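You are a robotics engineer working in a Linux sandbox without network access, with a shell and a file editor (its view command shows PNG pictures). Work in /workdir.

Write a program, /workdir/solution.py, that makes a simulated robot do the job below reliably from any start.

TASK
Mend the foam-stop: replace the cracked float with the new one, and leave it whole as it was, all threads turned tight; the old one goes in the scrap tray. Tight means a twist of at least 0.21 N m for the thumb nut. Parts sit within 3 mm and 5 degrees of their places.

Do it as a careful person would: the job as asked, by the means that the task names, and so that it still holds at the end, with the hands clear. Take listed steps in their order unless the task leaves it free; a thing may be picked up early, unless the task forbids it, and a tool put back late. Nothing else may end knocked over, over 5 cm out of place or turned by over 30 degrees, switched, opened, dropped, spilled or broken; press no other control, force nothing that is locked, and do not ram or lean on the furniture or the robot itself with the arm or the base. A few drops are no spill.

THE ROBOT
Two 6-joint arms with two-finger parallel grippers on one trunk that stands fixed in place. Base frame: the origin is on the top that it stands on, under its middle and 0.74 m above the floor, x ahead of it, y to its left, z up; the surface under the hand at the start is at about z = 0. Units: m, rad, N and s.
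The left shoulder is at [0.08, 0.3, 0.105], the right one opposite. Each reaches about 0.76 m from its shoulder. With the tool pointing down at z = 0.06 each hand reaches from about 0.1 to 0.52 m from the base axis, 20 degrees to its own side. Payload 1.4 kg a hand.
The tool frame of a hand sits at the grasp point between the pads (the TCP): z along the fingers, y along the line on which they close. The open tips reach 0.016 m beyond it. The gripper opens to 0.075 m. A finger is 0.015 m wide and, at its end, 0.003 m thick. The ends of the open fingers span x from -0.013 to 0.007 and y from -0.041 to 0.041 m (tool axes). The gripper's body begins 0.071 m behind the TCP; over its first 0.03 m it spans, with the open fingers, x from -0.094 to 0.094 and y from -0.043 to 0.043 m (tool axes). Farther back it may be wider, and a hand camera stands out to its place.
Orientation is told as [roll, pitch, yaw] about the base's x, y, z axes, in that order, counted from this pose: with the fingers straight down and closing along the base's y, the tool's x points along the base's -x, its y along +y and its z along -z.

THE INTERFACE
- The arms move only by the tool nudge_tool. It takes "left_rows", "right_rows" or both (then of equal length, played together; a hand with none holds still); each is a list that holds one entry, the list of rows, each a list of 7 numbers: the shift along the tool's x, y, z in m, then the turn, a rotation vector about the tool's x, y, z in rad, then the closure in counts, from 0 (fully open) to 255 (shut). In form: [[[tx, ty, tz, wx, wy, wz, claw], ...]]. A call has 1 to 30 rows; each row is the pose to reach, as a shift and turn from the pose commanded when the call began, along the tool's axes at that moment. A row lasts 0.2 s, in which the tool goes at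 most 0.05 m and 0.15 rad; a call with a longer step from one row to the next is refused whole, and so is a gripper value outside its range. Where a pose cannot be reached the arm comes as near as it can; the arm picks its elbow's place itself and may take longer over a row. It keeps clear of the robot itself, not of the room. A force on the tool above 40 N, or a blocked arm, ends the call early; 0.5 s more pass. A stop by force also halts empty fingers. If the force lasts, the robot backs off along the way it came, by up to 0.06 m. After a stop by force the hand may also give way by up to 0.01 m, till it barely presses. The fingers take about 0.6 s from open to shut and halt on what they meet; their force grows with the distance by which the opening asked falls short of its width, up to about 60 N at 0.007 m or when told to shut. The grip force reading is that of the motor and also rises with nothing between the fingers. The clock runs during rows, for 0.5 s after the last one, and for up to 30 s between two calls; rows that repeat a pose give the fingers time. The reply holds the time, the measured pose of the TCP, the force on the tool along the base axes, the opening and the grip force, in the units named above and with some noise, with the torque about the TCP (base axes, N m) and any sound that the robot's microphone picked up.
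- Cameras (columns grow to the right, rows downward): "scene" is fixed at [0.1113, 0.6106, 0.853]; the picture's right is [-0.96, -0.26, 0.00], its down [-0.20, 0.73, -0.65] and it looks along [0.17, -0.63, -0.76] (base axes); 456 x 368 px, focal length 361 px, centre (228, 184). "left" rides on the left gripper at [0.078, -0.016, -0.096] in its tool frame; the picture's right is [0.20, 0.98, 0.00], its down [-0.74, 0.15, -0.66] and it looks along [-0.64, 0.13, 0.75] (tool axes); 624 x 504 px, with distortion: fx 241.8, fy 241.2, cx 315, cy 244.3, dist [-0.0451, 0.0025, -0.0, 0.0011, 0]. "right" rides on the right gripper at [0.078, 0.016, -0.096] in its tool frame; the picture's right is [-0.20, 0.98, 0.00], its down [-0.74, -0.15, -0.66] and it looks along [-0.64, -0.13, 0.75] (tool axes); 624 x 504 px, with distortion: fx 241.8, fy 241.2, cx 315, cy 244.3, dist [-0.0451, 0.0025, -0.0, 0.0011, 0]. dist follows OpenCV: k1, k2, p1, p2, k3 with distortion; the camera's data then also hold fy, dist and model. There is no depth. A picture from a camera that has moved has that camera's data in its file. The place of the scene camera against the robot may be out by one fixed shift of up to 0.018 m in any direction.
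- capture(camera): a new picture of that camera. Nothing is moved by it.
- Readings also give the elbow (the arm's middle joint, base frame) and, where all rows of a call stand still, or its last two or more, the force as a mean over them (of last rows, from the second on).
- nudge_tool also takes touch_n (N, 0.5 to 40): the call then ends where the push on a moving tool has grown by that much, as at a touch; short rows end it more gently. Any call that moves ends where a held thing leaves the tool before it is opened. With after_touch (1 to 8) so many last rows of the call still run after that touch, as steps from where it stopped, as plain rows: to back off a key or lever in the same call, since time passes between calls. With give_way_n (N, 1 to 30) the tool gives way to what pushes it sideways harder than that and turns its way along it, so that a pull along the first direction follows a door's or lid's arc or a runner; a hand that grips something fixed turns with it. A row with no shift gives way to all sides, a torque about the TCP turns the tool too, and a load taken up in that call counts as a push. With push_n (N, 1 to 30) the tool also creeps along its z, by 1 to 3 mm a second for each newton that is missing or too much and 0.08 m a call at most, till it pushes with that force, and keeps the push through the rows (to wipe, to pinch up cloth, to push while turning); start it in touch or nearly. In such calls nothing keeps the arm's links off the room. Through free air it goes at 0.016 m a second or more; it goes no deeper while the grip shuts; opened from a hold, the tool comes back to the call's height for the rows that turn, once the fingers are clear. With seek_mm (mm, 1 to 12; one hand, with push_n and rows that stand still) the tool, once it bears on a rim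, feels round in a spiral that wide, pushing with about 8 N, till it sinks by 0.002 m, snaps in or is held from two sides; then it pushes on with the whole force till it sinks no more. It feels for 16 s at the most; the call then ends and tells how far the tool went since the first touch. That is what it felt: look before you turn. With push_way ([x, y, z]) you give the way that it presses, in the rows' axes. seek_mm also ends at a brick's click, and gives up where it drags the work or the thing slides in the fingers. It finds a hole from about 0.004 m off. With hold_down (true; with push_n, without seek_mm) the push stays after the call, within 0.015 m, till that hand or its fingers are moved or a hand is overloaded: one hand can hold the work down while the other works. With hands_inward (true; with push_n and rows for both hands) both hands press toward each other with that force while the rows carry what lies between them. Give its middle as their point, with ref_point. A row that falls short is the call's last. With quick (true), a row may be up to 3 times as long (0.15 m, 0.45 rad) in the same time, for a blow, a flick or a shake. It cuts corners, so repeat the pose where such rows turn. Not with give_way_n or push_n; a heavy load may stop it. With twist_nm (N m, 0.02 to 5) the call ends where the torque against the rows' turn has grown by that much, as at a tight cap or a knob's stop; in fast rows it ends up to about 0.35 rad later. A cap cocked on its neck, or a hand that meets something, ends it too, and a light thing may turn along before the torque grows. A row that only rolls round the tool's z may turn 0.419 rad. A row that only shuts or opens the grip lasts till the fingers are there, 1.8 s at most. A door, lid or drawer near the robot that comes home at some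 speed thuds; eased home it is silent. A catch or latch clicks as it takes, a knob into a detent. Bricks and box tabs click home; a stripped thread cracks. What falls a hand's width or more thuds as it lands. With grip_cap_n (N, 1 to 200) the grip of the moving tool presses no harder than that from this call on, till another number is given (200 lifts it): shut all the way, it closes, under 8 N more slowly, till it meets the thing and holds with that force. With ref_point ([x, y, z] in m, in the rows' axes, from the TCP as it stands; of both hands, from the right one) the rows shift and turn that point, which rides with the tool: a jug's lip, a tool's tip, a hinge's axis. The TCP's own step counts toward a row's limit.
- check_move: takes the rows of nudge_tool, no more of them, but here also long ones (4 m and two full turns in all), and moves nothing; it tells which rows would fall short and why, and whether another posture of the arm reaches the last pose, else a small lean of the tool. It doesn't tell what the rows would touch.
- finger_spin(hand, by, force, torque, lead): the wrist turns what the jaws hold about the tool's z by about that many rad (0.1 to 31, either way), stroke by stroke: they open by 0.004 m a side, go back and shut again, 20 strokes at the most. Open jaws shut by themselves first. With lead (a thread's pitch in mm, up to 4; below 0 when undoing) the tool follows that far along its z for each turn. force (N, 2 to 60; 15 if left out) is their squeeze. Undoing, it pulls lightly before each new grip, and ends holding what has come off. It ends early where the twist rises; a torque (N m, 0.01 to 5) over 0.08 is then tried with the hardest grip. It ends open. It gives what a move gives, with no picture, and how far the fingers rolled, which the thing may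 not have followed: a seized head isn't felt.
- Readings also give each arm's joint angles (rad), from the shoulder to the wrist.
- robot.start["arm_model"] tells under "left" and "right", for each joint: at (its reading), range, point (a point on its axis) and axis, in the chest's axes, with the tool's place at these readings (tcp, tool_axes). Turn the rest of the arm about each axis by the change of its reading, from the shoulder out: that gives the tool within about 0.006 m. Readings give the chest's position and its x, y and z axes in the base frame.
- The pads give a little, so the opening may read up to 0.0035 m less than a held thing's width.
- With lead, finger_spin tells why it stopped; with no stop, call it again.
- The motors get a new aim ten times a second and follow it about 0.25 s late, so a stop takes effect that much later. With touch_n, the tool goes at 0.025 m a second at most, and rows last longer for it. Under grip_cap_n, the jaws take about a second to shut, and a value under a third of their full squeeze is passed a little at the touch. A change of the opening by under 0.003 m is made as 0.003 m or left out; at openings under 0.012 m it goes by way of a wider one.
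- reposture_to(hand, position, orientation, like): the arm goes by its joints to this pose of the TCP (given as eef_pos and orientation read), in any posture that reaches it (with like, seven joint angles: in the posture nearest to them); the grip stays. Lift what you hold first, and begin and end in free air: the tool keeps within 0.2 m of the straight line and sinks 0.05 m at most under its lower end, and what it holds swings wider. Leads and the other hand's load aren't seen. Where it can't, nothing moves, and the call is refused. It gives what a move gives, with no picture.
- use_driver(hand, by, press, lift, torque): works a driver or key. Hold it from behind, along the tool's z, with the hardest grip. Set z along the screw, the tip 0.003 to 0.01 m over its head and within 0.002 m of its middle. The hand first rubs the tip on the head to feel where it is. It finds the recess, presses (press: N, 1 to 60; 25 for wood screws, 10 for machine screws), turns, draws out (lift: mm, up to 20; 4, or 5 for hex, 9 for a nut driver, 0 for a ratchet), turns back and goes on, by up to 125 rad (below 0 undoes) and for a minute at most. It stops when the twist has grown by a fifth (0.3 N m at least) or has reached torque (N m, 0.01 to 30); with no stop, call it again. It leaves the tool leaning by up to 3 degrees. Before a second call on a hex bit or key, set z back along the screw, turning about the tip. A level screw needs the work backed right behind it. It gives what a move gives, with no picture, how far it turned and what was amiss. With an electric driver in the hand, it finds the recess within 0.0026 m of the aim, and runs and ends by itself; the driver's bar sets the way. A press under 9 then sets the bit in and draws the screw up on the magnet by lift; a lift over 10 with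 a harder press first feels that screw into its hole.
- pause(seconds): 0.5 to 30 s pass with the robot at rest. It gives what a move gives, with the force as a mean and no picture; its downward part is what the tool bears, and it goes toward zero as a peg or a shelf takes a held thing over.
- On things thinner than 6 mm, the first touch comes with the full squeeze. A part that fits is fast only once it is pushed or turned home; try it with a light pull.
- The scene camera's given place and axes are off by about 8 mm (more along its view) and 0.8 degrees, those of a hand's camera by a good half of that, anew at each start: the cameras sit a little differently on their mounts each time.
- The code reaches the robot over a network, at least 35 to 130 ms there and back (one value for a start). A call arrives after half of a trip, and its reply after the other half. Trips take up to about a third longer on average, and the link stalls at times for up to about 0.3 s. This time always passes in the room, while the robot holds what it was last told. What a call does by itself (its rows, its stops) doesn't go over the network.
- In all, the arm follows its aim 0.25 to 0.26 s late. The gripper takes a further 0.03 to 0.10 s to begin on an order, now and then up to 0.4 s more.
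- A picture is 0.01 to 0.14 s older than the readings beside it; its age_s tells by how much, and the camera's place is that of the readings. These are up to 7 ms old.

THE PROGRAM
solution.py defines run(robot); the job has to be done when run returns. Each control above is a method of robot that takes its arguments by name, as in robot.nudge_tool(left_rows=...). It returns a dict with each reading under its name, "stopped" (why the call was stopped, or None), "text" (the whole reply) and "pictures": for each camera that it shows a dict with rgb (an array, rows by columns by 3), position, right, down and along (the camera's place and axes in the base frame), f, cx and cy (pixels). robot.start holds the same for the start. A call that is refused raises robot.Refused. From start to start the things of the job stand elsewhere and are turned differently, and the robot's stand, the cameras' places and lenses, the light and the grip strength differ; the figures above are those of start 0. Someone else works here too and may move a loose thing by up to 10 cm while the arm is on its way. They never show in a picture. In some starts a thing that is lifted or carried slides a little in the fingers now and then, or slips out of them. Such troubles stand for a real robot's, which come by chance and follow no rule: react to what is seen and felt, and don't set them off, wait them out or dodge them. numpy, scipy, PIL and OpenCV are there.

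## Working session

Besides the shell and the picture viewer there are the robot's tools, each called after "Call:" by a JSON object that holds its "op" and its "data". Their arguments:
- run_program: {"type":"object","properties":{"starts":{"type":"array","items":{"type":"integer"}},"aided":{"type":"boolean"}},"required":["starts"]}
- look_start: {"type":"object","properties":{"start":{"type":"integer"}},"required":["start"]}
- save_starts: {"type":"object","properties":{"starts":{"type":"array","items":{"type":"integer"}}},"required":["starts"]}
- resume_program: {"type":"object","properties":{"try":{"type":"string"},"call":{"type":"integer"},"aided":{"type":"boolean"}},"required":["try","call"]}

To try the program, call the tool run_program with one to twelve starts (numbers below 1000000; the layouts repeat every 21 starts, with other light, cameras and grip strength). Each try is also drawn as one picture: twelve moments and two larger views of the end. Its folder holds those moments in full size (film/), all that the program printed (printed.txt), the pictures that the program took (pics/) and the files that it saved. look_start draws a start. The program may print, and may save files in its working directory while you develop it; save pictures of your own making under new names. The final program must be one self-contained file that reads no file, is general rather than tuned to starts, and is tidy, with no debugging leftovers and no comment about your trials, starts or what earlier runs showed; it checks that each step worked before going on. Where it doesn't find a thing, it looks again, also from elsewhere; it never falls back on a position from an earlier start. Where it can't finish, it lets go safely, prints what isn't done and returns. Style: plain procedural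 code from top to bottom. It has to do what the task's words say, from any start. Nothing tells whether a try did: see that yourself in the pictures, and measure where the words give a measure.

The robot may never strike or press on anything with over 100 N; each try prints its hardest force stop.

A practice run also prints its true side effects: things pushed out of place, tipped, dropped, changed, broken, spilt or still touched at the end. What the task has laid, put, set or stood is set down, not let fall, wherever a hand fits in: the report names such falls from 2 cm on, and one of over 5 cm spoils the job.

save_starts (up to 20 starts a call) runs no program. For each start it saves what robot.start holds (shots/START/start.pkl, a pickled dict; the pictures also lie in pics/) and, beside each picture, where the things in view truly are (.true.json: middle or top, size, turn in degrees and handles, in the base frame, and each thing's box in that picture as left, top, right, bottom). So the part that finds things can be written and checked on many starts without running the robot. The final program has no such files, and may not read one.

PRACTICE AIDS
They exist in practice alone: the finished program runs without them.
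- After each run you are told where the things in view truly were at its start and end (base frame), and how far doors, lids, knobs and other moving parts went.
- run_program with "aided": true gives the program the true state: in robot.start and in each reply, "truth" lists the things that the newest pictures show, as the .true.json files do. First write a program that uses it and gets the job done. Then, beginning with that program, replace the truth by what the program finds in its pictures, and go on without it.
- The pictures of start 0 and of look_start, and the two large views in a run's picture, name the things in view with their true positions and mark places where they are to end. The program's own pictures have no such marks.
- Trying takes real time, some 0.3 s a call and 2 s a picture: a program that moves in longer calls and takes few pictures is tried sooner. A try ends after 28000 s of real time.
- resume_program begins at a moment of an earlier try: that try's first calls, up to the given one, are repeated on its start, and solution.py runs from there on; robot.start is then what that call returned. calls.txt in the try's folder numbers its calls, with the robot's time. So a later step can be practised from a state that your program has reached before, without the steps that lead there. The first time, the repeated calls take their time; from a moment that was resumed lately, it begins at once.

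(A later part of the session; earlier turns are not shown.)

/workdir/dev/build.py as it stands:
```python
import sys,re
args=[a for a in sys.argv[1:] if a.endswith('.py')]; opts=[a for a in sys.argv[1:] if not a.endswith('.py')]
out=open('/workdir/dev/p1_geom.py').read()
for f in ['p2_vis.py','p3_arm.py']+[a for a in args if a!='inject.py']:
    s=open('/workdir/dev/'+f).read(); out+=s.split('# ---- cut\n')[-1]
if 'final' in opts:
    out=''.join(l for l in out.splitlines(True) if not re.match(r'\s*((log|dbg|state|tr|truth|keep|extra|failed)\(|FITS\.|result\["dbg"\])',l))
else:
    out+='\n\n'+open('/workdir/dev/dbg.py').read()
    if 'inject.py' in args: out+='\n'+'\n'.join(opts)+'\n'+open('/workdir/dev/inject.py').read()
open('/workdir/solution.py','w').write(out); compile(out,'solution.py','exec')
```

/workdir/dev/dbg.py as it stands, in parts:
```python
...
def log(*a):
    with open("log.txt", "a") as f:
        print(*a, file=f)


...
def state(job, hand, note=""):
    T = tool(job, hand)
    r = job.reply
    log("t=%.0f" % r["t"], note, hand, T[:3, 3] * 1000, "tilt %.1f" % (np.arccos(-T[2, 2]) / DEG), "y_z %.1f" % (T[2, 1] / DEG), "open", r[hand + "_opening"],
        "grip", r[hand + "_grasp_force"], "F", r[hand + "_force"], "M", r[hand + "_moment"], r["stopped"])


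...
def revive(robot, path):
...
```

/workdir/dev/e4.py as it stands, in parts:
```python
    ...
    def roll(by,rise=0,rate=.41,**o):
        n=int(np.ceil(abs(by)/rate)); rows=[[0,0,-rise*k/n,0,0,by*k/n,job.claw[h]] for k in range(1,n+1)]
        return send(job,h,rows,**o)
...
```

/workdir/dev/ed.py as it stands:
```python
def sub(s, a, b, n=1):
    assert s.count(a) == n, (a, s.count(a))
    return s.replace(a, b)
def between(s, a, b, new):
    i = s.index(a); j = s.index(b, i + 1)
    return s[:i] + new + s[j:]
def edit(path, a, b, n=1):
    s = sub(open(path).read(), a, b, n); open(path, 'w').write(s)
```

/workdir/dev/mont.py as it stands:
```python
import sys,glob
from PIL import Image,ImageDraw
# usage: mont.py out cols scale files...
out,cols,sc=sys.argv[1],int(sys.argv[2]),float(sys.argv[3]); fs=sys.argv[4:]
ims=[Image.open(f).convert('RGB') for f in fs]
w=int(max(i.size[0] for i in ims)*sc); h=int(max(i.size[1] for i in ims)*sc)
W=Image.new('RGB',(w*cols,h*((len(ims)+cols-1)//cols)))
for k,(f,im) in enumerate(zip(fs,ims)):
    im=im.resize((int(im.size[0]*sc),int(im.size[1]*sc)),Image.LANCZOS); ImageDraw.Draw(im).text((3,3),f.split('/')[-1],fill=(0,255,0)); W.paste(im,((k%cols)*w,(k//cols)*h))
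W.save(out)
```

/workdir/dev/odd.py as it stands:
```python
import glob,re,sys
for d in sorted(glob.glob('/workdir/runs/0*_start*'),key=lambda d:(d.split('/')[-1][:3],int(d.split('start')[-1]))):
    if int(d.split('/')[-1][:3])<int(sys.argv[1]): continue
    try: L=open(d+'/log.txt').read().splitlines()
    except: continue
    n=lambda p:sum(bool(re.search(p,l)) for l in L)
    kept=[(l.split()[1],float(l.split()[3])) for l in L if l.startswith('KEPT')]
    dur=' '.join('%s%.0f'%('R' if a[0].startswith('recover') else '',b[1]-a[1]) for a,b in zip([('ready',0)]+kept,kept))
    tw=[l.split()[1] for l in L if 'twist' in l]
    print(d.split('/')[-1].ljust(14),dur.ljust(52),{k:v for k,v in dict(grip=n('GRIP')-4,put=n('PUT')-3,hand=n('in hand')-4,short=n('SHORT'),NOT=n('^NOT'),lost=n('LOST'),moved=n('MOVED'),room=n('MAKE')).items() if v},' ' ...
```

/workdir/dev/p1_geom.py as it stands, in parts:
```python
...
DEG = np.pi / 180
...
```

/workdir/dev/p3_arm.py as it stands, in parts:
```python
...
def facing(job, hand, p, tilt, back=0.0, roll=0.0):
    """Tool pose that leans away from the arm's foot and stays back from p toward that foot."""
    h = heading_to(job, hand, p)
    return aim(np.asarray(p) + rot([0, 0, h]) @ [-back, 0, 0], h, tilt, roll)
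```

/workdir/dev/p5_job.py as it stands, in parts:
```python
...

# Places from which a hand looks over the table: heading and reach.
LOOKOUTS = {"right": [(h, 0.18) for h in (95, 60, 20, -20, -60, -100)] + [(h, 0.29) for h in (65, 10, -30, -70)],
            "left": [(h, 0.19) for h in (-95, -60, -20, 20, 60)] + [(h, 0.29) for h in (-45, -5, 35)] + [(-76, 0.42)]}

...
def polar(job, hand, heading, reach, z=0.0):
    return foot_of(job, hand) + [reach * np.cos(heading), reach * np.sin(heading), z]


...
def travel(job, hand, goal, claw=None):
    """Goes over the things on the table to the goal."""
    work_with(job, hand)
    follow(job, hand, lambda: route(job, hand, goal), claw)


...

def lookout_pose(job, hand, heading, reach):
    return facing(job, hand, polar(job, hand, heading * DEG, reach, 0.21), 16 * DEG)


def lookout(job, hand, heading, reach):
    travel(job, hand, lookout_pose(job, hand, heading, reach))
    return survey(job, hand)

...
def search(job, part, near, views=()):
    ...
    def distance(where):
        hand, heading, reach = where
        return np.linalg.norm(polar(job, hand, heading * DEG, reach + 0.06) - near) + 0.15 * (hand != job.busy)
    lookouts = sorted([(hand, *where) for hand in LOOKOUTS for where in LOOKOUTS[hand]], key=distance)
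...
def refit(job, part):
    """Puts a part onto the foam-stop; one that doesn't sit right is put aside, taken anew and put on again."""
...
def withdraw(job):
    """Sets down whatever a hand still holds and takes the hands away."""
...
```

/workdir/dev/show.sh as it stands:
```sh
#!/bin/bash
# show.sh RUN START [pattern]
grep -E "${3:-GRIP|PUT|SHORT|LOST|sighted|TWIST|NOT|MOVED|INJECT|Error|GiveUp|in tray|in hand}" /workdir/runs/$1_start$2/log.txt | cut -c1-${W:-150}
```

```bash
cd /workdir/dev; python3 - <<'EOF'
from ed import edit
edit('p5_job.py','''# Places from which a hand looks over the table: heading and reach.
LOOKOUTS = {"right": [(h, 0.18) for h in (95, 60, 20, -20, -60, -100)] + [(h, 0.29) for h in (65, 10, -30, -70)],
''','''# Places from which a hand looks over the table: heading, reach and, to look along its own foot, a roll.
LOOKOUTS = {"right": [(h, 0.18) for h in (95, 60, 20, -20, -60, -100)] + [(h, 0.29) for h in (65, 10, -30, -70)]
            + [(-55, 0.24, -80), (50, 0.25, 80)],
''')
edit('p5_job.py','''def lookout_pose(job, hand, heading, reach):
    return facing(job, hand, polar(job, hand, heading * DEG, reach, 0.21), 16 * DEG)


def lookout(job, hand, heading, reach):
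    travel(job, hand, lookout_pose(job, hand, heading, reach))
''','''def lookout_pose(job, hand, heading, reach, roll=0):
    return facing(job, hand, polar(job, hand, heading * DEG, reach, 0.21), 16 * DEG, roll=roll * DEG)


def lookout(job, hand, *where):
    travel(job, hand, lookout_pose(job, hand, *where))
''')
edit('p5_job.py','''        hand, heading, reach = where
''','''        hand, heading, reach = where[:3]
''')
EOF
python3 build.py p4_parts.py p5_job.py; OMP_NUM_THREADS=1 python3 t11.py "[(-55,.24,-80),(50,.25,80)]" | head -8; grep -n "t *=\? *28[0-9]\|^1[0-9][0-9]" ../runs/047_start50/calls.txt | head -5; head -5 ../runs/047_start50/calls.txt
```

```text
[np.float64(0.0), np.float64(0.0), np.float64(0.0), np.float64(0.0), np.float64(0.0), np.float64(0.0), np.float64(0.0), np.float64(0.0), np.float64(0.0), np.float64(0.0), np.float64(0.0), np.float64(0.0)]
0.14   0   0   0   0   0   0   0   0   0   0   0   0   0
0.16  21  27  25  23  21  27  25  23  21  27  25  23  21
0.18  33  31  29  27  33  31  29  27  33  31  29  34  32
0.2  36  34  32  38  36  34  32  38  36  34  39  37  35
0.22  39  37  35  41  39  37  35  41  39  37  42  40  38
0.25  43  42  40  45  43  42  40  45  43  42  46  44  42
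0.3  49  48  44  50  49  48  44  50  49  48  51  50  48
100:100 154.2 s capture
101:101 155.1 s nudge_tool
102:102 157.3 s nudge_tool
103:103 158.3 s nudge_tool
104:104 159.5 s nudge_tool
1 1.6 s nudge_tool
2 3.3 s nudge_tool
3 5.3 s nudge_tool
4 5.4 s capture
5 6.7 s nudge_tool
```

Call:
{"op": "run_program", "data": {"starts": [50,73,74,75,76,77,78,79,80,81,82,83], "aided": true}}

```text
start 50: the program ran to its end; ended at 494 s after 315 calls; force stops 0; side effects: none; picture: runs/050_start50/film.png
truly, at the start (base frame, m): new float middle [0.234, -0.341, 0.02], turned -135.0 degrees; clear chamber middle [0.295, -0.152, 0.087], turned -90.0 degrees; chamber cover middle [0.295, -0.152, 0.136], turned -90.0 degrees; thumb nut middle [0.295, -0.152, 0.158], turned -90.0 degrees; cracked float middle [0.295, -0.152, 0.07], turned -90.0 degrees; scrap tray top [0.417, 0.241, 0.004], turned -61.0 degrees; scrap tray middle [0.417, 0.241, 0.015], turned -61.0 degrees; leaflet middle [0.498, -0.121, 0.133], turned -75.0 degrees; cup of pale blue paint middle [0.155, 0.128, 0.045], turned -78.0 degrees
truly, at the end (base frame, m): new float middle [0.294, -0.153, 0.07], turned -59.0 degrees; clear chamber middle [0.296, -0.152, 0.087], turned -91.0 degrees; chamber cover middle [0.295, -0.152, 0.136], turned -90.0 degrees; thumb nut middle [0.295, -0.152, 0.158], turned -78.0 degrees; cracked float middle [0.417, 0.244, 0.024], turned -36.0 degrees; scrap tray top [0.417, 0.241, 0.004], turned -61.0 degrees; scrap tray middle [0.417, 0.241, 0.015], turned -61.0 degrees; cup of pale blue paint middle [0.155, 0.128, 0.045], turned -78.0 degrees; leaflet middle [0.498, -0.121, 0.133], turned -75.0 degrees
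The thumb nut took 6.1 turns and a twist of 0.50 N m.
The new float is in, the thumb nut is tight and the old float is in the scrap tray.

start 73: the program ran to its end; ended at 617 s after 386 calls; force stops 0; side effects: none; picture: runs/050_start73/film.png
truly, at the start (base frame, m): new float middle [0.307, -0.311, 0.02], turned 169.0 degrees; clear chamber middle [0.245, -0.152, 0.087], turned -90.0 degrees; chamber cover middle [0.245, -0.152, 0.136], turned -90.0 degrees; thumb nut middle [0.245, -0.152, 0.158], turned -90.0 degrees; cracked float middle [0.245, -0.152, 0.07], turned -90.0 degrees; scrap tray top [0.36, 0.306, 0.004], turned -54.0 degrees; scrap tray middle [0.36, 0.306, 0.015], turned -54.0 degrees; leaflet middle [0.53, -0.052, 0.133], turned -94.0 degrees; cup of pale blue paint middle [0.105, 0.128, 0.045], turned -78.0 degrees
truly, at the end (base frame, m): new float middle [0.244, -0.152, 0.07], turned -66.0 degrees; clear chamber middle [0.245, -0.152, 0.087], turned -91.0 degrees; chamber cover middle [0.246, -0.152, 0.136], turned -91.0 degrees; thumb nut middle [0.245, -0.152, 0.158], turned -54.0 degrees; cracked float middle [0.368, 0.308, 0.024], turned -14.0 degrees; scrap tray top [0.37, 0.307, 0.004], turned -54.0 degrees; scrap tray middle [0.37, 0.307, 0.015], turned -54.0 degrees; cup of pale blue paint middle [0.105, 0.128, 0.045], turned -78.0 degrees; leaflet middle [0.53, -0.052, 0.133], turned -94.0 degrees
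The thumb nut has left the fingers.
The cover has left the fingers.
The thumb nut took 6.1 turns and a twist of 0.34 N m.
The new float is in, the thumb nut is tight and the old float is in the scrap tray.

start 74: the program ran to its end; ended at 491 s after 305 calls; force stops 0; side effects: none; picture: runs/050_start74/film.png
truly, at the start (base frame, m): new float middle [0.259, -0.266, 0.02], turned 111.0 degrees; clear chamber middle [0.295, -0.152, 0.087], turned -90.0 degrees; chamber cover middle [0.295, -0.152, 0.136], turned -90.0 degrees; thumb nut middle [0.295, -0.152, 0.158], turned -90.0 degrees; cracked float middle [0.295, -0.152, 0.07], turned -90.0 degrees; scrap tray top [0.385, 0.231, 0.004], turned -109.0 degrees; scrap tray middle [0.385, 0.231, 0.015], turned -109.0 degrees; cup of pale blue paint middle [0.155, 0.128, 0.045], turned -78.0 degrees; leaflet middle [0.614, -0.012, 0.133], turned -92.0 degrees
truly, at the end (base frame, m): new float middle [0.295, -0.152, 0.07], turned 149.0 degrees; clear chamber middle [0.295, -0.152, 0.087], turned -91.0 degrees; chamber cover middle [0.295, -0.152, 0.136], turned -92.0 degrees; thumb nut middle [0.295, -0.152, 0.158], turned -107.0 degrees; cracked float middle [0.389, 0.231, 0.024], turned -42.0 degrees; scrap tray top [0.385, 0.231, 0.004], turned -109.0 degrees; scrap tray middle [0.385, 0.231, 0.015], turned -109.0 degrees; cup of pale blue paint middle [0.155, 0.128, 0.045], turned -78.0 degrees
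The thumb nut took 6.0 turns and a twist of 0.38 N m.
The new float is in, the thumb nut is tight and the old float is in the scrap tray.

start 75: the program ran to its end; ended at 551 s after 358 calls; force stops 0; side effects: none; picture: runs/050_start75/film.png
truly, at the start (base frame, m): new float middle [0.183, -0.192, 0.02], turned 146.0 degrees; clear chamber middle [0.295, -0.152, 0.087], turned -90.0 degrees; chamber cover middle [0.295, -0.152, 0.136], turned -90.0 degrees; thumb nut middle [0.295, -0.152, 0.158], turned -90.0 degrees; cracked float middle [0.295, -0.152, 0.07], turned -90.0 degrees; scrap tray top [0.366, 0.28, 0.004], turned -82.0 degrees; scrap tray middle [0.366, 0.28, 0.015], turned -82.0 degrees; leaflet middle [0.54, -0.194, 0.133], turned -94.0 degrees; cup of pale blue paint middle [0.155, 0.128, 0.045], turned -78.0 degrees
truly, at the end (base frame, m): new float middle [0.294, -0.153, 0.07], turned 168.0 degrees; clear chamber middle [0.295, -0.153, 0.087], turned 68.0 degrees; chamber cover middle [0.295, -0.152, 0.136], turned -80.0 degrees; thumb nut middle [0.295, -0.152, 0.158], turned -19.0 degrees; cracked float middle [0.373, 0.281, 0.024], turned -36.0 degrees; scrap tray top [0.366, 0.28, 0.004], turned -82.0 degrees; scrap tray middle [0.366, 0.28, 0.015], turned -82.0 degrees; cup of pale blue paint middle [0.155, 0.128, 0.045], turned -78.0 degrees; leaflet middle [0.54, -0.194, 0.133], turned -94.0 degrees
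The thumb nut has left the fingers.
The chamber has left the fingers.
The chamber has left the fingers.
The thumb nut took 6.1 turns and a twist of 0.36 N m.
The new float is in, the thumb nut is tight and the old float is in the scrap tray.

start 76: the program ran to its end; ended at 487 s after 291 calls; force stops 0; side effects: none; picture: runs/050_start76/film.png
truly, at the start (base frame, m): new float middle [0.19, -0.186, 0.02], turned 128.0 degrees; clear chamber middle [0.295, -0.152, 0.087], turned -90.0 degrees; chamber cover middle [0.295, -0.152, 0.136], turned -90.0 degrees; thumb nut middle [0.295, -0.152, 0.158], turned -90.0 degrees; cracked float middle [0.295, -0.152, 0.07], turned -90.0 degrees; scrap tray top [0.353, 0.297, 0.004], turned -88.0 degrees; scrap tray middle [0.353, 0.297, 0.015], turned -88.0 degrees; leaflet middle [0.486, -0.24, 0.133], turned -101.0 degrees; cup of pale blue paint middle [0.155, 0.128, 0.045], turned -78.0 degrees
truly, at the end (base frame, m): new float middle [0.294, -0.152, 0.07], turned 148.0 degrees; clear chamber middle [0.296, -0.152, 0.087], turned -90.0 degrees; chamber cover middle [0.295, -0.152, 0.136], turned -89.0 degrees; thumb nut middle [0.295, -0.152, 0.158], turned -74.0 degrees; cracked float middle [0.357, 0.298, 0.024], turned -28.0 degrees; scrap tray top [0.353, 0.297, 0.004], turned -88.0 degrees; scrap tray middle [0.353, 0.297, 0.015], turned -88.0 degrees; cup of pale blue paint middle [0.155, 0.128, 0.045], turned -78.0 degrees; leaflet middle [0.486, -0.24, 0.133], turned -101.0 degrees
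The thumb nut took 6.0 turns and a twist of 0.37 N m.
The new float is in, the thumb nut is tight and the old float is in the scrap tray.

start 77: the program ran to its end; ended at 513 s after 302 calls; force stops 0; side effects: none; picture: runs/050_start77/film.png
truly, at the start (base frame, m): new float middle [0.35, -0.215, 0.02], turned -96.0 degrees; clear chamber middle [0.295, -0.102, 0.087], turned -90.0 degrees; chamber cover middle [0.295, -0.102, 0.136], turned -90.0 degrees; thumb nut middle [0.295, -0.102, 0.158], turned -90.0 degrees; cracked float middle [0.295, -0.102, 0.07], turned -90.0 degrees; scrap tray top [0.36, 0.342, 0.004], turned -60.0 degrees; scrap tray middle [0.36, 0.342, 0.015], turned -60.0 degrees; cup of pale blue paint middle [0.155, 0.178, 0.045], turned -78.0 degrees; leaflet middle [0.612, -0.028, 0.133], turned -90.0 degrees
truly, at the end (base frame, m): new float middle [0.295, -0.102, 0.07], turned -42.0 degrees; clear chamber middle [0.295, -0.102, 0.087], turned -90.0 degrees; chamber cover middle [0.295, -0.102, 0.136], turned -95.0 degrees; thumb nut middle [0.295, -0.102, 0.158], turned -141.0 degrees; cracked float middle [0.374, 0.343, 0.024], turned -27.0 degrees; scrap tray top [0.36, 0.342, 0.004], turned -60.0 degrees; scrap tray middle [0.36, 0.342, 0.015], turned -60.0 degrees; cup of pale blue paint middle [0.155, 0.178, 0.045], turned -78.0 degrees
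The thumb nut took 6.1 turns and a twist of 0.40 N m.
The new float is in, the thumb nut is tight and the old float is in the scrap tray.

start 78: the program ran to its end; ended at 498 s after 304 calls; force stops 0; side effects: none; picture: runs/050_start78/film.png
truly, at the start (base frame, m): new float middle [0.331, -0.439, 0.02], turned 148.0 degrees; clear chamber middle [0.295, -0.152, 0.087], turned -90.0 degrees; chamber cover middle [0.295, -0.152, 0.136], turned -90.0 degrees; thumb nut middle [0.295, -0.152, 0.158], turned -90.0 degrees; cracked float middle [0.295, -0.152, 0.07], turned -90.0 degrees; scrap tray top [0.461, 0.326, 0.004], turned -86.0 degrees; scrap tray middle [0.461, 0.326, 0.015], turned -86.0 degrees; leaflet middle [0.544, -0.193, 0.133], turned -77.0 degrees; cup of pale blue paint middle [0.155, 0.128, 0.045], turned -78.0 degrees
truly, at the end (base frame, m): new float middle [0.295, -0.151, 0.07], turned -155.0 degrees; clear chamber middle [0.295, -0.152, 0.087], turned -68.0 degrees; chamber cover middle [0.295, -0.152, 0.136], turned -157.0 degrees; thumb nut middle [0.295, -0.152, 0.158], turned -87.0 degrees; cracked float middle [0.466, 0.327, 0.024], turned -23.0 degrees; scrap tray top [0.461, 0.326, 0.004], turned -86.0 degrees; scrap tray middle [0.461, 0.326, 0.015], turned -86.0 degrees; cup of pale blue paint middle [0.155, 0.128, 0.045], turned -78.0 degrees; leaflet middle [0.544, -0.193, 0.133], turned -77.0 degrees
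The thumb nut took 6.1 turns and a twist of 0.38 N m.
The new float is in, the thumb nut is tight and the old float is in the scrap tray.

start 79: the program ran to its end; ended at 479 s after 296 calls; force stops 0; side effects: none; picture: runs/050_start79/film.png
truly, at the start (base frame, m): new float middle [0.189, -0.253, 0.02], turned -115.0 degrees; clear chamber middle [0.245, -0.152, 0.087], turned -90.0 degrees; chamber cover middle [0.245, -0.152, 0.136], turned -90.0 degrees; thumb nut middle [0.245, -0.152, 0.158], turned -90.0 degrees; cracked float middle [0.245, -0.152, 0.07], turned -90.0 degrees; scrap tray top [0.423, 0.302, 0.004], turned -96.0 degrees; scrap tray middle [0.423, 0.302, 0.015], turned -96.0 degrees; leaflet middle [0.426, -0.248, 0.133], turned -93.0 degrees; cup of pale blue paint middle [0.105, 0.128, 0.045], turned -78.0 degrees
truly, at the end (base frame, m): new float middle [0.244, -0.153, 0.07], turned -67.0 degrees; clear chamber middle [0.245, -0.151, 0.087], turned -83.0 degrees; chamber cover middle [0.245, -0.151, 0.136], turned 43.0 degrees; thumb nut middle [0.245, -0.152, 0.158], turned -79.0 degrees; cracked float middle [0.429, 0.304, 0.024], turned -24.0 degrees; scrap tray top [0.423, 0.302, 0.004], turned -96.0 degrees; scrap tray middle [0.423, 0.302, 0.015], turned -96.0 degrees; leaflet middle [0.426, -0.248, 0.133], turned -93.0 degrees; cup of pale blue paint middle [0.105, 0.128, 0.045], turned -78.0 degrees
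The thumb nut took 6.1 turns and a twist of 0.37 N m.
The new float is in, the thumb nut is tight and the old float is in the scrap tray.

start 80: the program ran to its end; ended at 505 s after 306 calls; force stops 0; side effects: none; picture: runs/050_start80/film.png
truly, at the start (base frame, m): new float middle [0.15, -0.16, 0.02], turned 55.0 degrees; clear chamber middle [0.245, -0.152, 0.087], turned -90.0 degrees; chamber cover middle [0.245, -0.152, 0.136], turned -90.0 degrees; thumb nut middle [0.245, -0.152, 0.158], turned -90.0 degrees; cracked float middle [0.245, -0.152, 0.07], turned -90.0 degrees; scrap tray top [0.394, 0.315, 0.004], turned -52.0 degrees; scrap tray middle [0.394, 0.315, 0.015], turned -52.0 degrees; leaflet middle [0.448, -0.109, 0.133], turned -89.0 degrees; cup of pale blue paint middle [0.105, 0.128, 0.045], turned -78.0 degrees
truly, at the end (base frame, m): new float middle [0.245, -0.152, 0.07], turned 63.0 degrees; clear chamber middle [0.245, -0.151, 0.087], turned -82.0 degrees; chamber cover middle [0.245, -0.152, 0.136], turned -28.0 degrees; thumb nut middle [0.245, -0.152, 0.158], turned -79.0 degrees; cracked float middle [0.393, 0.317, 0.024], turned -21.0 degrees; scrap tray top [0.394, 0.315, 0.004], turned -52.0 degrees; scrap tray middle [0.394, 0.315, 0.015], turned -52.0 degrees; cup of pale blue paint middle [0.105, 0.128, 0.045], turned -78.0 degrees; leaflet middle [0.448, -0.109, 0.133], turned -89.0 degrees
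The thumb nut took 6.1 turns and a twist of 0.40 N m.
The new float is in, the thumb nut is tight and the old float is in the scrap tray.

start 81: the program ran to its end; ended at 558 s after 354 calls; force stops 0; side effects: none; picture: runs/050_start81/film.png
truly, at the start (base frame, m): new float middle [0.283, -0.309, 0.02], turned 85.0 degrees; clear chamber middle [0.245, -0.152, 0.087], turned -90.0 degrees; chamber cover middle [0.245, -0.152, 0.136], turned -90.0 degrees; thumb nut middle [0.245, -0.152, 0.158], turned -90.0 degrees; cracked float middle [0.245, -0.152, 0.07], turned -90.0 degrees; scrap tray top [0.326, 0.231, 0.004], turned -70.0 degrees; scrap tray middle [0.326, 0.231, 0.015], turned -70.0 degrees; leaflet middle [0.542, -0.001, 0.133], turned -92.0 degrees; cup of pale blue paint middle [0.105, 0.128, 0.045], turned -78.0 degrees
truly, at the end (base frame, m): new float middle [0.245, -0.152, 0.07], turned 125.0 degrees; clear chamber middle [0.245, -0.152, 0.087], turned -58.0 degrees; chamber cover middle [0.245, -0.153, 0.136], turned -64.0 degrees; thumb nut middle [0.245, -0.152, 0.158], turned 124.0 degrees; cracked float middle [0.325, 0.232, 0.024], turned -35.0 degrees; scrap tray top [0.326, 0.231, 0.004], turned -70.0 degrees; scrap tray middle [0.326, 0.231, 0.015], turned -70.0 degrees; cup of pale blue paint middle [0.105, 0.128, 0.045], turned -78.0 degrees; leaflet middle [0.542, -0.001, 0.133], turned -92.0 degrees
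The thumb nut has left the fingers.
The thumb nut took 6.4 turns and a twist of 0.49 N m.
The new float is in, the thumb nut is tight and the old float is in the scrap tray.

start 82: the program ran to its end; ended at 478 s after 305 calls; force stops 0; side effects: none; picture: runs/050_start82/film.png
truly, at the start (base frame, m): new float middle [0.379, -0.423, 0.02], turned 113.0 degrees; clear chamber middle [0.295, -0.152, 0.087], turned -90.0 degrees; chamber cover middle [0.295, -0.152, 0.136], turned -90.0 degrees; thumb nut middle [0.295, -0.152, 0.158], turned -90.0 degrees; cracked float middle [0.295, -0.152, 0.07], turned -90.0 degrees; scrap tray top [0.489, 0.312, 0.004], turned -51.0 degrees; scrap tray middle [0.489, 0.312, 0.015], turned -51.0 degrees; cup of pale blue paint middle [0.155, 0.128, 0.045], turned -78.0 degrees; leaflet middle [0.539, -0.023, 0.133], turned -79.0 degrees
truly, at the end (base frame, m): new float middle [0.295, -0.153, 0.07], turned 166.0 degrees; clear chamber middle [0.294, -0.152, 0.087], turned -87.0 degrees; chamber cover middle [0.295, -0.153, 0.136], turned -59.0 degrees; thumb nut middle [0.295, -0.152, 0.158], turned -70.0 degrees; cracked float middle [0.487, 0.315, 0.024], turned -25.0 degrees; scrap tray top [0.489, 0.312, 0.004], turned -51.0 degrees; scrap tray middle [0.489, 0.312, 0.015], turned -51.0 degrees; cup of pale blue paint middle [0.155, 0.128, 0.045], turned -78.0 degrees; leaflet middle [0.539, -0.023, 0.133], turned -79.0 degrees
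The thumb nut took 6.1 turns and a twist of 0.36 N m.
The new float is in, the thumb nut is tight and the old float is in the scrap tray.

start 83: the program ran to its end; ended at 488 s after 306 calls; force stops 0; side effects: none; picture: runs/050_start83/film.png
truly, at the start (base frame, m): new float middle [0.354, -0.321, 0.02], turned -164.0 degrees; clear chamber middle [0.295, -0.152, 0.087], turned -90.0 degrees; chamber cover middle [0.295, -0.152, 0.136], turned -90.0 degrees; thumb nut middle [0.295, -0.152, 0.158], turned -90.0 degrees; cracked float middle [0.295, -0.152, 0.07], turned -90.0 degrees; scrap tray top [0.459, 0.33, 0.004], turned -79.0 degrees; scrap tray middle [0.459, 0.33, 0.015], turned -79.0 degrees; leaflet middle [0.54, -0.049, 0.133], turned -90.0 degrees; cup of pale blue paint middle [0.155, 0.128, 0.045], turned -78.0 degrees
truly, at the end (base frame, m): new float middle [0.296, -0.152, 0.07], turned -132.0 degrees; clear chamber middle [0.295, -0.152, 0.087], turned -89.0 degrees; chamber cover middle [0.295, -0.152, 0.136], turned -87.0 degrees; thumb nut middle [0.295, -0.152, 0.158], turned -72.0 degrees; cracked float middle [0.459, 0.332, 0.024], turned -19.0 degrees; scrap tray top [0.459, 0.33, 0.004], turned -79.0 degrees; scrap tray middle [0.459, 0.33, 0.015], turned -79.0 degrees; cup of pale blue paint middle [0.155, 0.128, 0.045], turned -78.0 degrees; leaflet middle [0.54, -0.049, 0.133], turned -90.0 degrees
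The thumb nut took 6.1 turns and a twist of 0.37 N m.
The new float is in, the thumb nut is tight and the old float is in the scrap tray.
```

```bash
cd /workdir/dev; python3 odd.py 050; W=150 ./show.sh 050 50 "chamber|SHORT" | sed -n 8,40p; W=170 ./show.sh 050 73
```

```text
050_start50    41 114 25 27 39 32 34 26                             {'hand': 1} -0.03 0.06 0.01 0.06 0.05 0.10 0.19 0.25 0.24 0.25 0.24 0.50
050_start73    41 108 R10 0 23 27 41 74 28 16 R7 24                 {'grip': 6, 'put': 4, 'lost': 2, 'moved': 1} -0.02 0.05 0.00 0.06 0.05 0.10 0.11 0.22 0.21 0.29 0.32 0.34 0.31 0.15
050_start74    41 128 24 26 37 31 28 26                             {} 0.04 0.08 0.10 0.14 0.15 0.21 0.27 0.32 0.38
050_start75    36 110 R9 0 22 28 39 32 14 R9 43 R8 27 26            {'grip': 3, 'put': 1, 'short': 1, 'lost': 3} 0.02 0.04 0.02 0.04 0.01 0.13 0.08 0.25 0.22 0.31 0.36
050_start76    37 126 25 27 38 34 28 28                             {} 0.01 0.07 0.08 0.13 0.13 0.19 0.21 0.28 0.37
050_start77    44 120 28 28 41 33 29 29                             {} 0.08 0.11 0.17 0.13 0.27 0.26 0.31 0.40
050_start78    40 118 25 28 39 33 29 26                             {} 0.07 0.03 0.06 0.07 0.20 0.14 0.14 0.18 0.22 0.26 0.34 0.38
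050_start79    40 108 27 32 38 32 32 27                             {} 0.03 0.07 0.17 0.15 0.19 0.30 0.34 0.37
050_start80    44 119 25 27 39 34 28 27                             {} -0.03 0.02 0.03 0.05 0.04 0.14 0.16 0.17 0.20 0.40
050_start81    41 106 R17 0 22 27 35 30 27 26                       {'grip': 3, 'put': 3, 'short': 1, 'lost': 1} 0.08 0.08 0.17 0.15 0.26 0.23 0.33 0.35 0.49
050_start82    40 116 24 27 40 31 25 26                             {} 0.06 0.06 0.13 0.05 0.12 0.17 0.24 0.31 0.26 0.36
050_start83    40 117 25 28 39 31 28 26                             {} 0.03 0.09 0.05 0.14 0.12 0.13 0.25 0.24 0.25 0.30 0.37
  sighted chamber [ 316.17 -285.84    0.  ] [0. 0.] 0.21
     TRUE clear chamber [0.317, -0.284, 0.045] yaw -119.0 tilt 0
KEPT refit_chamber t 277.4
t=277 GRIP right chamber cost 0.1 z [ 0.42  0.02 -0.91] at [ 314.06 -285.96   79.53] after None
  fit 41 chamber [(0.87, 59)]
  sighted chamber [ 316.39 -285.58    0.  ] [0. 0.] 0.22
     TRUE clear chamber [0.317, -0.284, 0.045] yaw -119.0 tilt 0
t=288 shut on chamber right [ 314.94 -285.24   78.93] tilt 25.2 y_z 0.1 open 0.0518 grip 20.9 F [-0.3, -0.3, 0.8] M [-0.04, 0.0, -0.01] None
  fit 43 held chamber [(0.8, 48)]
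     TRUE clear chamber [0.295, -0.153, 0.143] yaw -90.0 tilt 1
  fit 45 held chamber [(0.83, 53)]
     TRUE clear chamber [0.293, -0.153, 0.138] yaw -91.0 tilt 0
  fit 47 seated chamber [(0.81, 55)]
     seated chamber [ 0.4  -0.03  1.79]
     TRUE clear chamber [0.296, -0.152, 0.087] yaw -91.0 tilt 0
     TRUE chamber cover [0.276, -0.437, 0.012] yaw -155.0 tilt 0
     TRUE chamber cover [0.294, -0.151, 0.199] yaw -90.0 tilt 1
     TRUE chamber cover [0.295, -0.152, 0.137] yaw -90.0 tilt 0
  sighted new float [ 306.29 -312.23    0.  ] [0. 0.] 0.33
  sighted new float [ 305.71 -312.51    0.  ] [0. 0.] 0.33
t=144 PUT thumb nut [ 187.99 -496.99    0.  ] z [ 0.01 -0.01 -1.  ]
t=149 LOST thumb nut right [ 291.09 -263.3   115.75] tilt 2.7 y_z -2.6 open 0.0106 grip 0.1 F [-1.6, -0.8, -0.4] M [0.05, 0.01, 0.0] stopped in row 15 (right hand): the h
  sighted thumb nut [ 292.19 -386.81    0.  ] [-56.71 180.  ] 0.35
  sighted thumb nut [ 290.8  -385.97    0.  ] [-36.04 180.  ] 0.33
t=171 PUT cover [ 226.17 -466.07    0.  ] z [ 0.19 -0.19 -0.97]
  sighted cover [ 226.78 -467.34    0.  ] [0. 0.] 0.17
t=199 PUT chamber [ 413.06 -337.01    0.  ] z [ 0.42 -0.04 -0.91]
  sighted chamber [ 414.78 -337.16    0.  ] [0. 0.] 0.21
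t=250 MOVED scrap tray [0.36, 0.306, 0.015] [0.37, 0.307, 0.015]
  in tray 962 1136.3036638075719
t=252 GRIP right new float cost 0.1 z [ 0.5  -0.03 -0.87] at [ 303.22 -312.38   35.33] after None
  sighted new float [ 323.89 -337.82    0.  ] [128.14  90.  ] 0.19
t=256 GRIP right new float cost 8.6 z [ 0.26 -0.33 -0.91] at [ 319.49 -332.22   21.03] after -1.5707963267948966
  sighted new float [ 327.49 -340.29    0.  ] [129.12  90.  ] 0.17
t=265 PUT new float [ 314.65 -286.55    0.  ] z [ 0.2   0.37 -0.91]
  sighted new float [ 311.07 -289.9     0.  ] [-117.6   90. ] 0.16
t=275 GRIP right new float cost 3.8 z [-0.3  -0.57 -0.77] at [ 315.77 -280.91   22.63] after 0.0
  sighted new float [ 312.87 -288.98    0.  ] [-116.52   90.  ] 0.19
t=286 PUT new float [ 314.65 -286.55    0.  ] z [ 0.76  0.04 -0.65]
  sighted new float [ 313.68 -285.6     0.  ] [0. 0.] 0.15
t=296 GRIP right new float cost 0.1 z [ 0.5   0.03 -0.87] at [ 311.19 -285.74   35.33] after None
  sighted new float [ 314.24 -285.41    0.  ] [0. 0.] 0.17
     in hand [-0.21  0.61  0.87 -0.25 -0.   -0.  ] 0.73 57
t=325 GRIP right chamber cost 0.1 z [ 0.42 -0.04 -0.91] at [ 412.68 -336.94   79.53] after None
  sighted chamber [ 415.54 -338.35    0.  ] [0. 0.] 0.21
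     in hand [ 0.55 -0.08 -1.8   0.01  0.21  0.  ] 0.62 37
t=353 GRIP right cover cost 0.1 z [ 0.18 -0.18 -0.97] at [ 225.86 -466.42   21.33] after None
  sighted cover [ 226.2  -467.18    0.  ] [0. 0.] 0.17
t=369 LOST cover right [ 291.47 -252.4   109.61] tilt 14.8 y_z 0.3 open 0.0168 grip 0.1 F [0.4, 0.8, 0.0] M [0.01, -0.01, 0.0] stopped in row 16 (right hand): the held th
  sighted cover [ 298.03 -290.03    0.  ] [0. 0.] 0.33
  sighted cover [ 297.24 -290.91    0.  ] [0. 0.] 0.33
t=376 GRIP right cover cost 0.1 z [ 0.26  0.01 -0.97] at [ 295.94 -290.96   21.33] after None
  sighted cover [ 295.99 -288.97    0.  ] [0. 0.] 0.17
     in hand [-0.27  0.32  0.13 -0.17  0.2  -0.  ] 0.54 53
t=401 GRIP right thumb nut cost 3.6 z [ 0.7  -0.26 -0.67] at [ 282.45 -382.86   19.03] after -1.5707963267948966
  sighted thumb nut [ 291.17 -384.27    0.  ] [-107.14  180.  ] 0.15
t=413 PUT thumb nut [ 198.88 -513.76    0.  ] z [-0.56 -0.37 -0.74]
  sighted thumb nut [ 197.77 -514.16    0.  ] [-146.45   90.  ] 0.19
t=424 GRIP right thumb nut cost 4.0 z [ 0.54  0.36 -0.77] at [ 189.91 -519.37   23.36] after 0.0
  sighted thumb nut [ 198.37 -511.36    0.  ] [-146.36   90.  ] 0.19
t=451 PUT thumb nut [ 198.88 -513.76    0.  ] z [ 0.42 -0.64 -0.64]
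  sighted thumb nut [ 202.47 -518.42    0.  ] [0. 0.] 0.15
t=461 GRIP right thumb nut cost 0.2 z [ 0.09 -0.13 -0.99] at [ 202.04 -517.76   20.44] after None
  sighted thumb nut [ 202.77 -518.76    0.  ] [0. 0.] 0.18
     in hand [ 0.27 -0.09 -3.61  0.01  0.12 -0.  ] 0.83 38
TWIST 0.3406916001625202 turns 6.107673093760429
```

```bash
cd /workdir/dev; awk '/KEPT scrap/,/KEPT refit_new/' ../runs/050_start73/log.txt | cut -c1-220; grep -n " 27[89]\.\| 28[0-9]\." ../runs/047_start50/calls.txt; tail -32 ../runs/050_start73/log.txt | cut -c1-200
```

```text
KEPT scrap_old_float t 209.3
  fit 32 unit [(0.74, 197)]
t=226 shut on old float left [ 243.73 -149.2    81.31] tilt 45.0 y_z -0.1 open 0.0317 grip 21.7 F [-0.5, -0.7, 0.6] M [0.03, 0.0, 0.01] None
t=231 feel 206.3 left [ 244.05 -148.33  206.6 ] tilt 44.9 y_z 0.0 open 0.0314 grip 22.3 F [0.3, 0.2, -0.2] M [-0.02, -0.03, -0.01] None
     TRUE cracked float [0.244, -0.149, 0.194] yaw -84.0 tilt 3
  fit 33 tray [(0.82, 198)]
     TRUE scrap tray [0.36, 0.306, 0.015] yaw -54.0 tilt 0
t=244 feel 31.5 left [359.59 309.24  40.55] tilt 47.3 y_z -0.1 open 0.0312 grip 22.4 F [-0.8, -0.7, 3.4] M [-0.02, 0.1, 0.08] None
t=245 feel 31.5 left [360.3  308.87  39.84] tilt 47.6 y_z -0.1 open 0.0312 grip 21.8 F [-1.3, -0.3, 6.4] M [-0.02, 0.17, 0.0] None
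t=250 MOVED scrap tray [0.36, 0.306, 0.015] [0.37, 0.307, 0.015]
  fit 34 tray [(0.75, 136)]
  in tray 962 1136.3036638075719
KEPT refit_new_float t 250.4
176:176 280.1 s nudge_tool
177:177 280.2 s capture
178:178 280.6 s check_move
179:179 283.4 s nudge_tool
180:180 283.5 s capture
181:181 286.9 s nudge_tool
182:182 286.9 s capture
t=543 roll -1.88..1.89 right [ 245.33 -151.33  166.6 ] tilt 0.7 y_z -0.7 open 0.0312 grip 15.6 F [-0.4, 0.9, 0.8] M [-0.03, 0.01, 0.0] None
t=546 roll 1.89..-1.89 right [ 246.76 -151.75  166.6 ] tilt 0.1 y_z -0.1 open 0.0444 grip 0.1 F [1.0, 0.6, 0.5] M [-0.01, 0.04, -0.01] None
t=551 roll -1.89..1.88 right [ 245.33 -151.52  165.8 ] tilt 0.8 y_z -0.8 open 0.031 grip 16.1 F [-1.2, 0.7, -0.7] M [0.03, -0.2, 0.03] None
t=555 roll 1.89..-1.88 right [ 247.28 -152.34  166.01] tilt 0.1 y_z -0.1 open 0.0439 grip 0.1 F [0.9, 1.7, 0.8] M [-0.04, -0.03, -0.02] None
t=560 roll -1.89..1.88 right [ 244.81 -151.13  165.47] tilt 1.1 y_z -0.9 open 0.0307 grip 17.2 F [-1.0, 1.6, 0.2] M [-0.01, -0.09, 0.05] None
t=564 roll 1.89..-1.89 right [ 246.06 -150.48  167.09] tilt 0.3 y_z -0.3 open 0.0437 grip 0.0 F [0.4, 0.2, 0.5] M [-0.01, 0.0, -0.01] None
t=571 roll -1.89..1.89 right [ 245.84 -152.43  165.68] tilt 1.0 y_z -0.9 open 0.0307 grip 16.2 F [-0.6, 1.2, 0.1] M [-0.05, -0.09, 0.03] None
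t=575 roll 1.90..-1.89 right [ 246.48 -152.05  166.11] tilt 0.1 y_z -0.1 open 0.0437 grip 0.1 F [0.9, 0.9, 0.5] M [-0.01, -0.02, -0.05] None
t=580 roll -1.89..1.87 right [ 245.55 -151.8   165.03] tilt 0.9 y_z -0.9 open 0.0312 grip 15.8 F [-0.7, 1.1, 0.4] M [0.02, -0.07, 0.12] None
t=584 roll 1.89..-1.88 right [ 247.57 -152.14  165.82] tilt 0.2 y_z 0.1 open 0.0442 grip 0.0 F [1.3, 0.3, 1.4] M [0.0, -0.03, -0.03] None
t=588 roll -1.88..-1.74 right [ 244.05 -150.78  166.12] tilt 0.3 y_z -0.2 open 0.031 grip 16.0 F [0.3, 0.2, 0.8] M [0.1, -0.08, 0.06] stopped in row 2 (right hand): the torque grew by the amount asked
t=590 roll -1.75..-0.81 right [ 244.06 -150.75  166.46] tilt 0.1 y_z -0.0 open 0.0439 grip 0.0 F [-1.1, -0.6, -0.7] M [0.01, 0.02, 0.03] None
     twist -0.02 at -0.75
     twist 0.05 at -0.67
     twist 0.00 at -0.59
     twist 0.06 at -0.51
     twist 0.05 at -0.43
     twist 0.10 at -0.36
     twist 0.11 at -0.28
     twist 0.22 at -0.21
     twist 0.21 at -0.14
     twist 0.29 at -0.06
     twist 0.32 at 0.01
     twist 0.34 at 0.08
     twist 0.31 at 0.17
     twist 0.15 at 0.27
TWIST 0.3406916001625202 turns 6.107673093760429
  fit 65 unit [(0.78, 220)]
  fit 66 seated thumb nut [(0.64, 34)]
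     seated thumb nut [-0.18  0.17 -0.15]
     TRUE thumb nut [0.245, -0.152, 0.158] yaw -54.0 tilt 0
     uneven False
```

```bash
cd /workdir/dev; cat > r3.py <<'EOF'
# ---- cut


def run(robot):
    job = revive(robot, "/workdir/runs/047_start50/refit_chamber.pkl")
    nut, cover, chamber, old, new = job.parts
    try:
        refit(job, chamber)
        lookout(job, "right", -55, 0.24, -80); state(job, "right", "side 1")
        lookout(job, "right", 50, 0.25, 80); state(job, "right", "side 2")
        lookout(job, "right", -55, 0.24, -80); state(job, "right", "side 1")
        lookout(job, "right", 95, 0.18); state(job, "right", "plain")
    except Lost:
        log("lost")
    withdraw(job)
EOF
python3 build.py p4_parts.py p5_job.py r3.py
```

```text
(no output)
```

Call:
{"op": "resume_program", "data": {"try": "047_start50", "call": 183, "aided": true}}

```text
start 50: the program ran to its end; ended at 440 s after 64 calls; force stops 0; side effects: none; picture: runs/051_start50/film.png
truly, at the start (base frame, m): new float middle [0.234, -0.341, 0.02], turned -135.0 degrees; clear chamber middle [0.295, -0.152, 0.087], turned -90.0 degrees; chamber cover middle [0.295, -0.152, 0.136], turned -90.0 degrees; thumb nut middle [0.295, -0.152, 0.158], turned -90.0 degrees; cracked float middle [0.295, -0.152, 0.07], turned -90.0 degrees; scrap tray top [0.417, 0.241, 0.004], turned -61.0 degrees; scrap tray middle [0.417, 0.241, 0.015], turned -61.0 degrees; leaflet middle [0.498, -0.121, 0.133], turned -75.0 degrees; cup of pale blue paint middle [0.155, 0.128, 0.045], turned -78.0 degrees
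truly, at the end (base frame, m): new float middle [0.295, -0.153, 0.07], turned -57.0 degrees; clear chamber middle [0.295, -0.152, 0.087], turned -74.0 degrees; chamber cover middle [0.276, -0.438, 0.012], turned -155.0 degrees; thumb nut middle [0.188, -0.494, 0.01], turned -128.0 degrees; scrap tray middle [0.417, 0.241, 0.015], turned -61.0 degrees; cup of pale blue paint middle [0.155, 0.128, 0.045], turned -78.0 degrees; leaflet middle [0.498, -0.121, 0.133], turned -75.0 degrees
```

```bash
cd /workdir/dev; cut -c1-200 ../runs/051_start50/log.txt | grep -v "feel\|off"; ls ../runs/051_start50 ../runs/051_start50/pics | head -70
```

```text
     check [ 313.17 -286.46   79.53] [ 0.42  0.02 -0.91] 4 every row is in reach
t=291 GRIP right chamber cost 0.1 z [ 0.42  0.02 -0.91] at [ 313.17 -286.46   79.53] after None
  fit 1 chamber [(0.58, 39)]
  fit 2 chamber [(0.45, 23)]
  fit 3 chamber [(0.45, 35)]
  fit 4 chamber [(0.59, 46)]
  fit 5 chamber [(0.6, 47)]
  fit 6 chamber [(0.36, 27)]
  fit 7 chamber [(0.86, 61)]
  sighted chamber [ 228.18 -291.85    0.  ] [0. 0.] 0.39
     TRUE clear chamber [0.226, -0.292, 0.045] yaw -120.0 tilt 0
  fit 8 chamber [(0.45, 26)]
  fit 9 chamber [(0.37, 29)]
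  fit 10 chamber [(0.23, 18)]
  fit 11 chamber [(0.51, 40)]
  fit 12 chamber [(0.33, 25)]
  fit 13 chamber [(0.89, 68)]
  sighted chamber [ 229.36 -297.57    0.  ] [0. 0.] 0.42
     TRUE clear chamber [0.226, -0.292, 0.045] yaw -120.0 tilt 0
     check [ 227.24 -297.6    79.53] [ 0.42  0.01 -0.91] 5 right hand would fall short: row 5 (row 5: the arm would meet the robot's body; short by 0.033 m and 0.0 rad; no clear posture reaches the la
     check [ 227.31 -297.05   79.53] [ 0.41 -0.1  -0.91] 5 every row is in reach
t=374 GRIP right chamber cost 0.4 z [ 0.41 -0.1  -0.91] at [ 227.31 -297.05   79.53] after None
  fit 14 chamber [(0.86, 57)]
  sighted chamber [ 226.42 -294.4     0.  ] [0. 0.] 0.21
     TRUE clear chamber [0.226, -0.292, 0.045] yaw -120.0 tilt 0
t=384 shut on chamber right [ 224.57 -294.17   79.3 ] tilt 25.2 y_z -0.1 open 0.052 grip 25.4 F [0.4, 1.0, 0.4] M [0.0, 0.04, 0.01] None
  fit 15 unit [(0.86, 184)]
  fit 16 held chamber [(0.77, 47)]
     in hand [ 0.19 -0.03 -1.25 -0.2  -0.15 -0.  ] 0.77 47
     TRUE clear chamber [0.294, -0.152, 0.144] yaw -74.0 tilt 1
  fit 17 unit [(0.89, 198)]
  fit 18 seated chamber [(0.74, 50)]
     seated chamber [0.12 0.1  0.29]
     TRUE clear chamber [0.295, -0.152, 0.087] yaw -74.0 tilt 0
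     uneven False
t=406 side 1 right [ 198.89 -495.56  211.67] tilt 16.3 y_z -15.8 open 0.0701 grip 0.0 F [0.8, -0.1, 0.8] M [-0.01, 0.02, 0.02] None
t=416 side 2 right [ 222.05 -108.2   210.63] tilt 15.9 y_z 15.4 open 0.0701 grip 0.0 F [-0.3, -0.1, -1.0] M [0.01, 0.01, 0.01] None
t=426 side 1 right [ 197.56 -497.16  210.16] tilt 16.1 y_z -15.6 open 0.0701 grip 0.0 F [1.1, -0.5, 0.4] M [0.01, -0.01, -0.02] None
t=434 plain right [  43.73 -119.99  211.01] tilt 15.9 y_z 0.2 open 0.0701 grip 0.1 F [0.6, -0.6, -1.7] M [-0.01, -0.02, 0.0] None
../runs/051_start50:
calls.txt
d001_chamber.jpg
d002_chamber.jpg
d003_chamber.jpg
d004_chamber.jpg
d005_chamber.jpg
d006_chamber.jpg
d007_chamber.jpg
d008_chamber.jpg
d009_chamber.jpg
d010_chamber.jpg
d011_chamber.jpg
d012_chamber.jpg
d013_chamber.jpg
d014_chamber.jpg
d015_unit.jpg
d016_held_chamber.jpg
d017_unit.jpg
d018_seated_chamber.jpg
film
film.png
log.txt
pics
printed.txt
solution.py

../runs/051_start50/pics:
221_right.json
221_right.png
224_right.json
224_right.png
226_right.json
226_right.png
228_right.json
228_right.png
230_right.json
230_right.png
233_right.json
233_right.png
235_right.json
235_right.png
237_right.json
237_right.png
240_right.json
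240_right.png
242_right.json
242_right.png
244_right.json
244_right.png
248_right.json
248_right.png
251_left.json
251_left.png
258_right.json
258_right.png
265_right.json
265_right.png
274_right.json
274_right.png
276_right.json
276_right.png
280_right.json
280_right.png
283_right.json
283_right.png
286_right.json
286_right.png
```

```bash
cd /workdir/dev; R=../runs/051_start50; python3 mont.py /tmp/m51.png 3 0.5 $R/d00[6-9]_chamber.jpg $R/d01[0-3]_chamber.jpg
```

```text
(no output)
```

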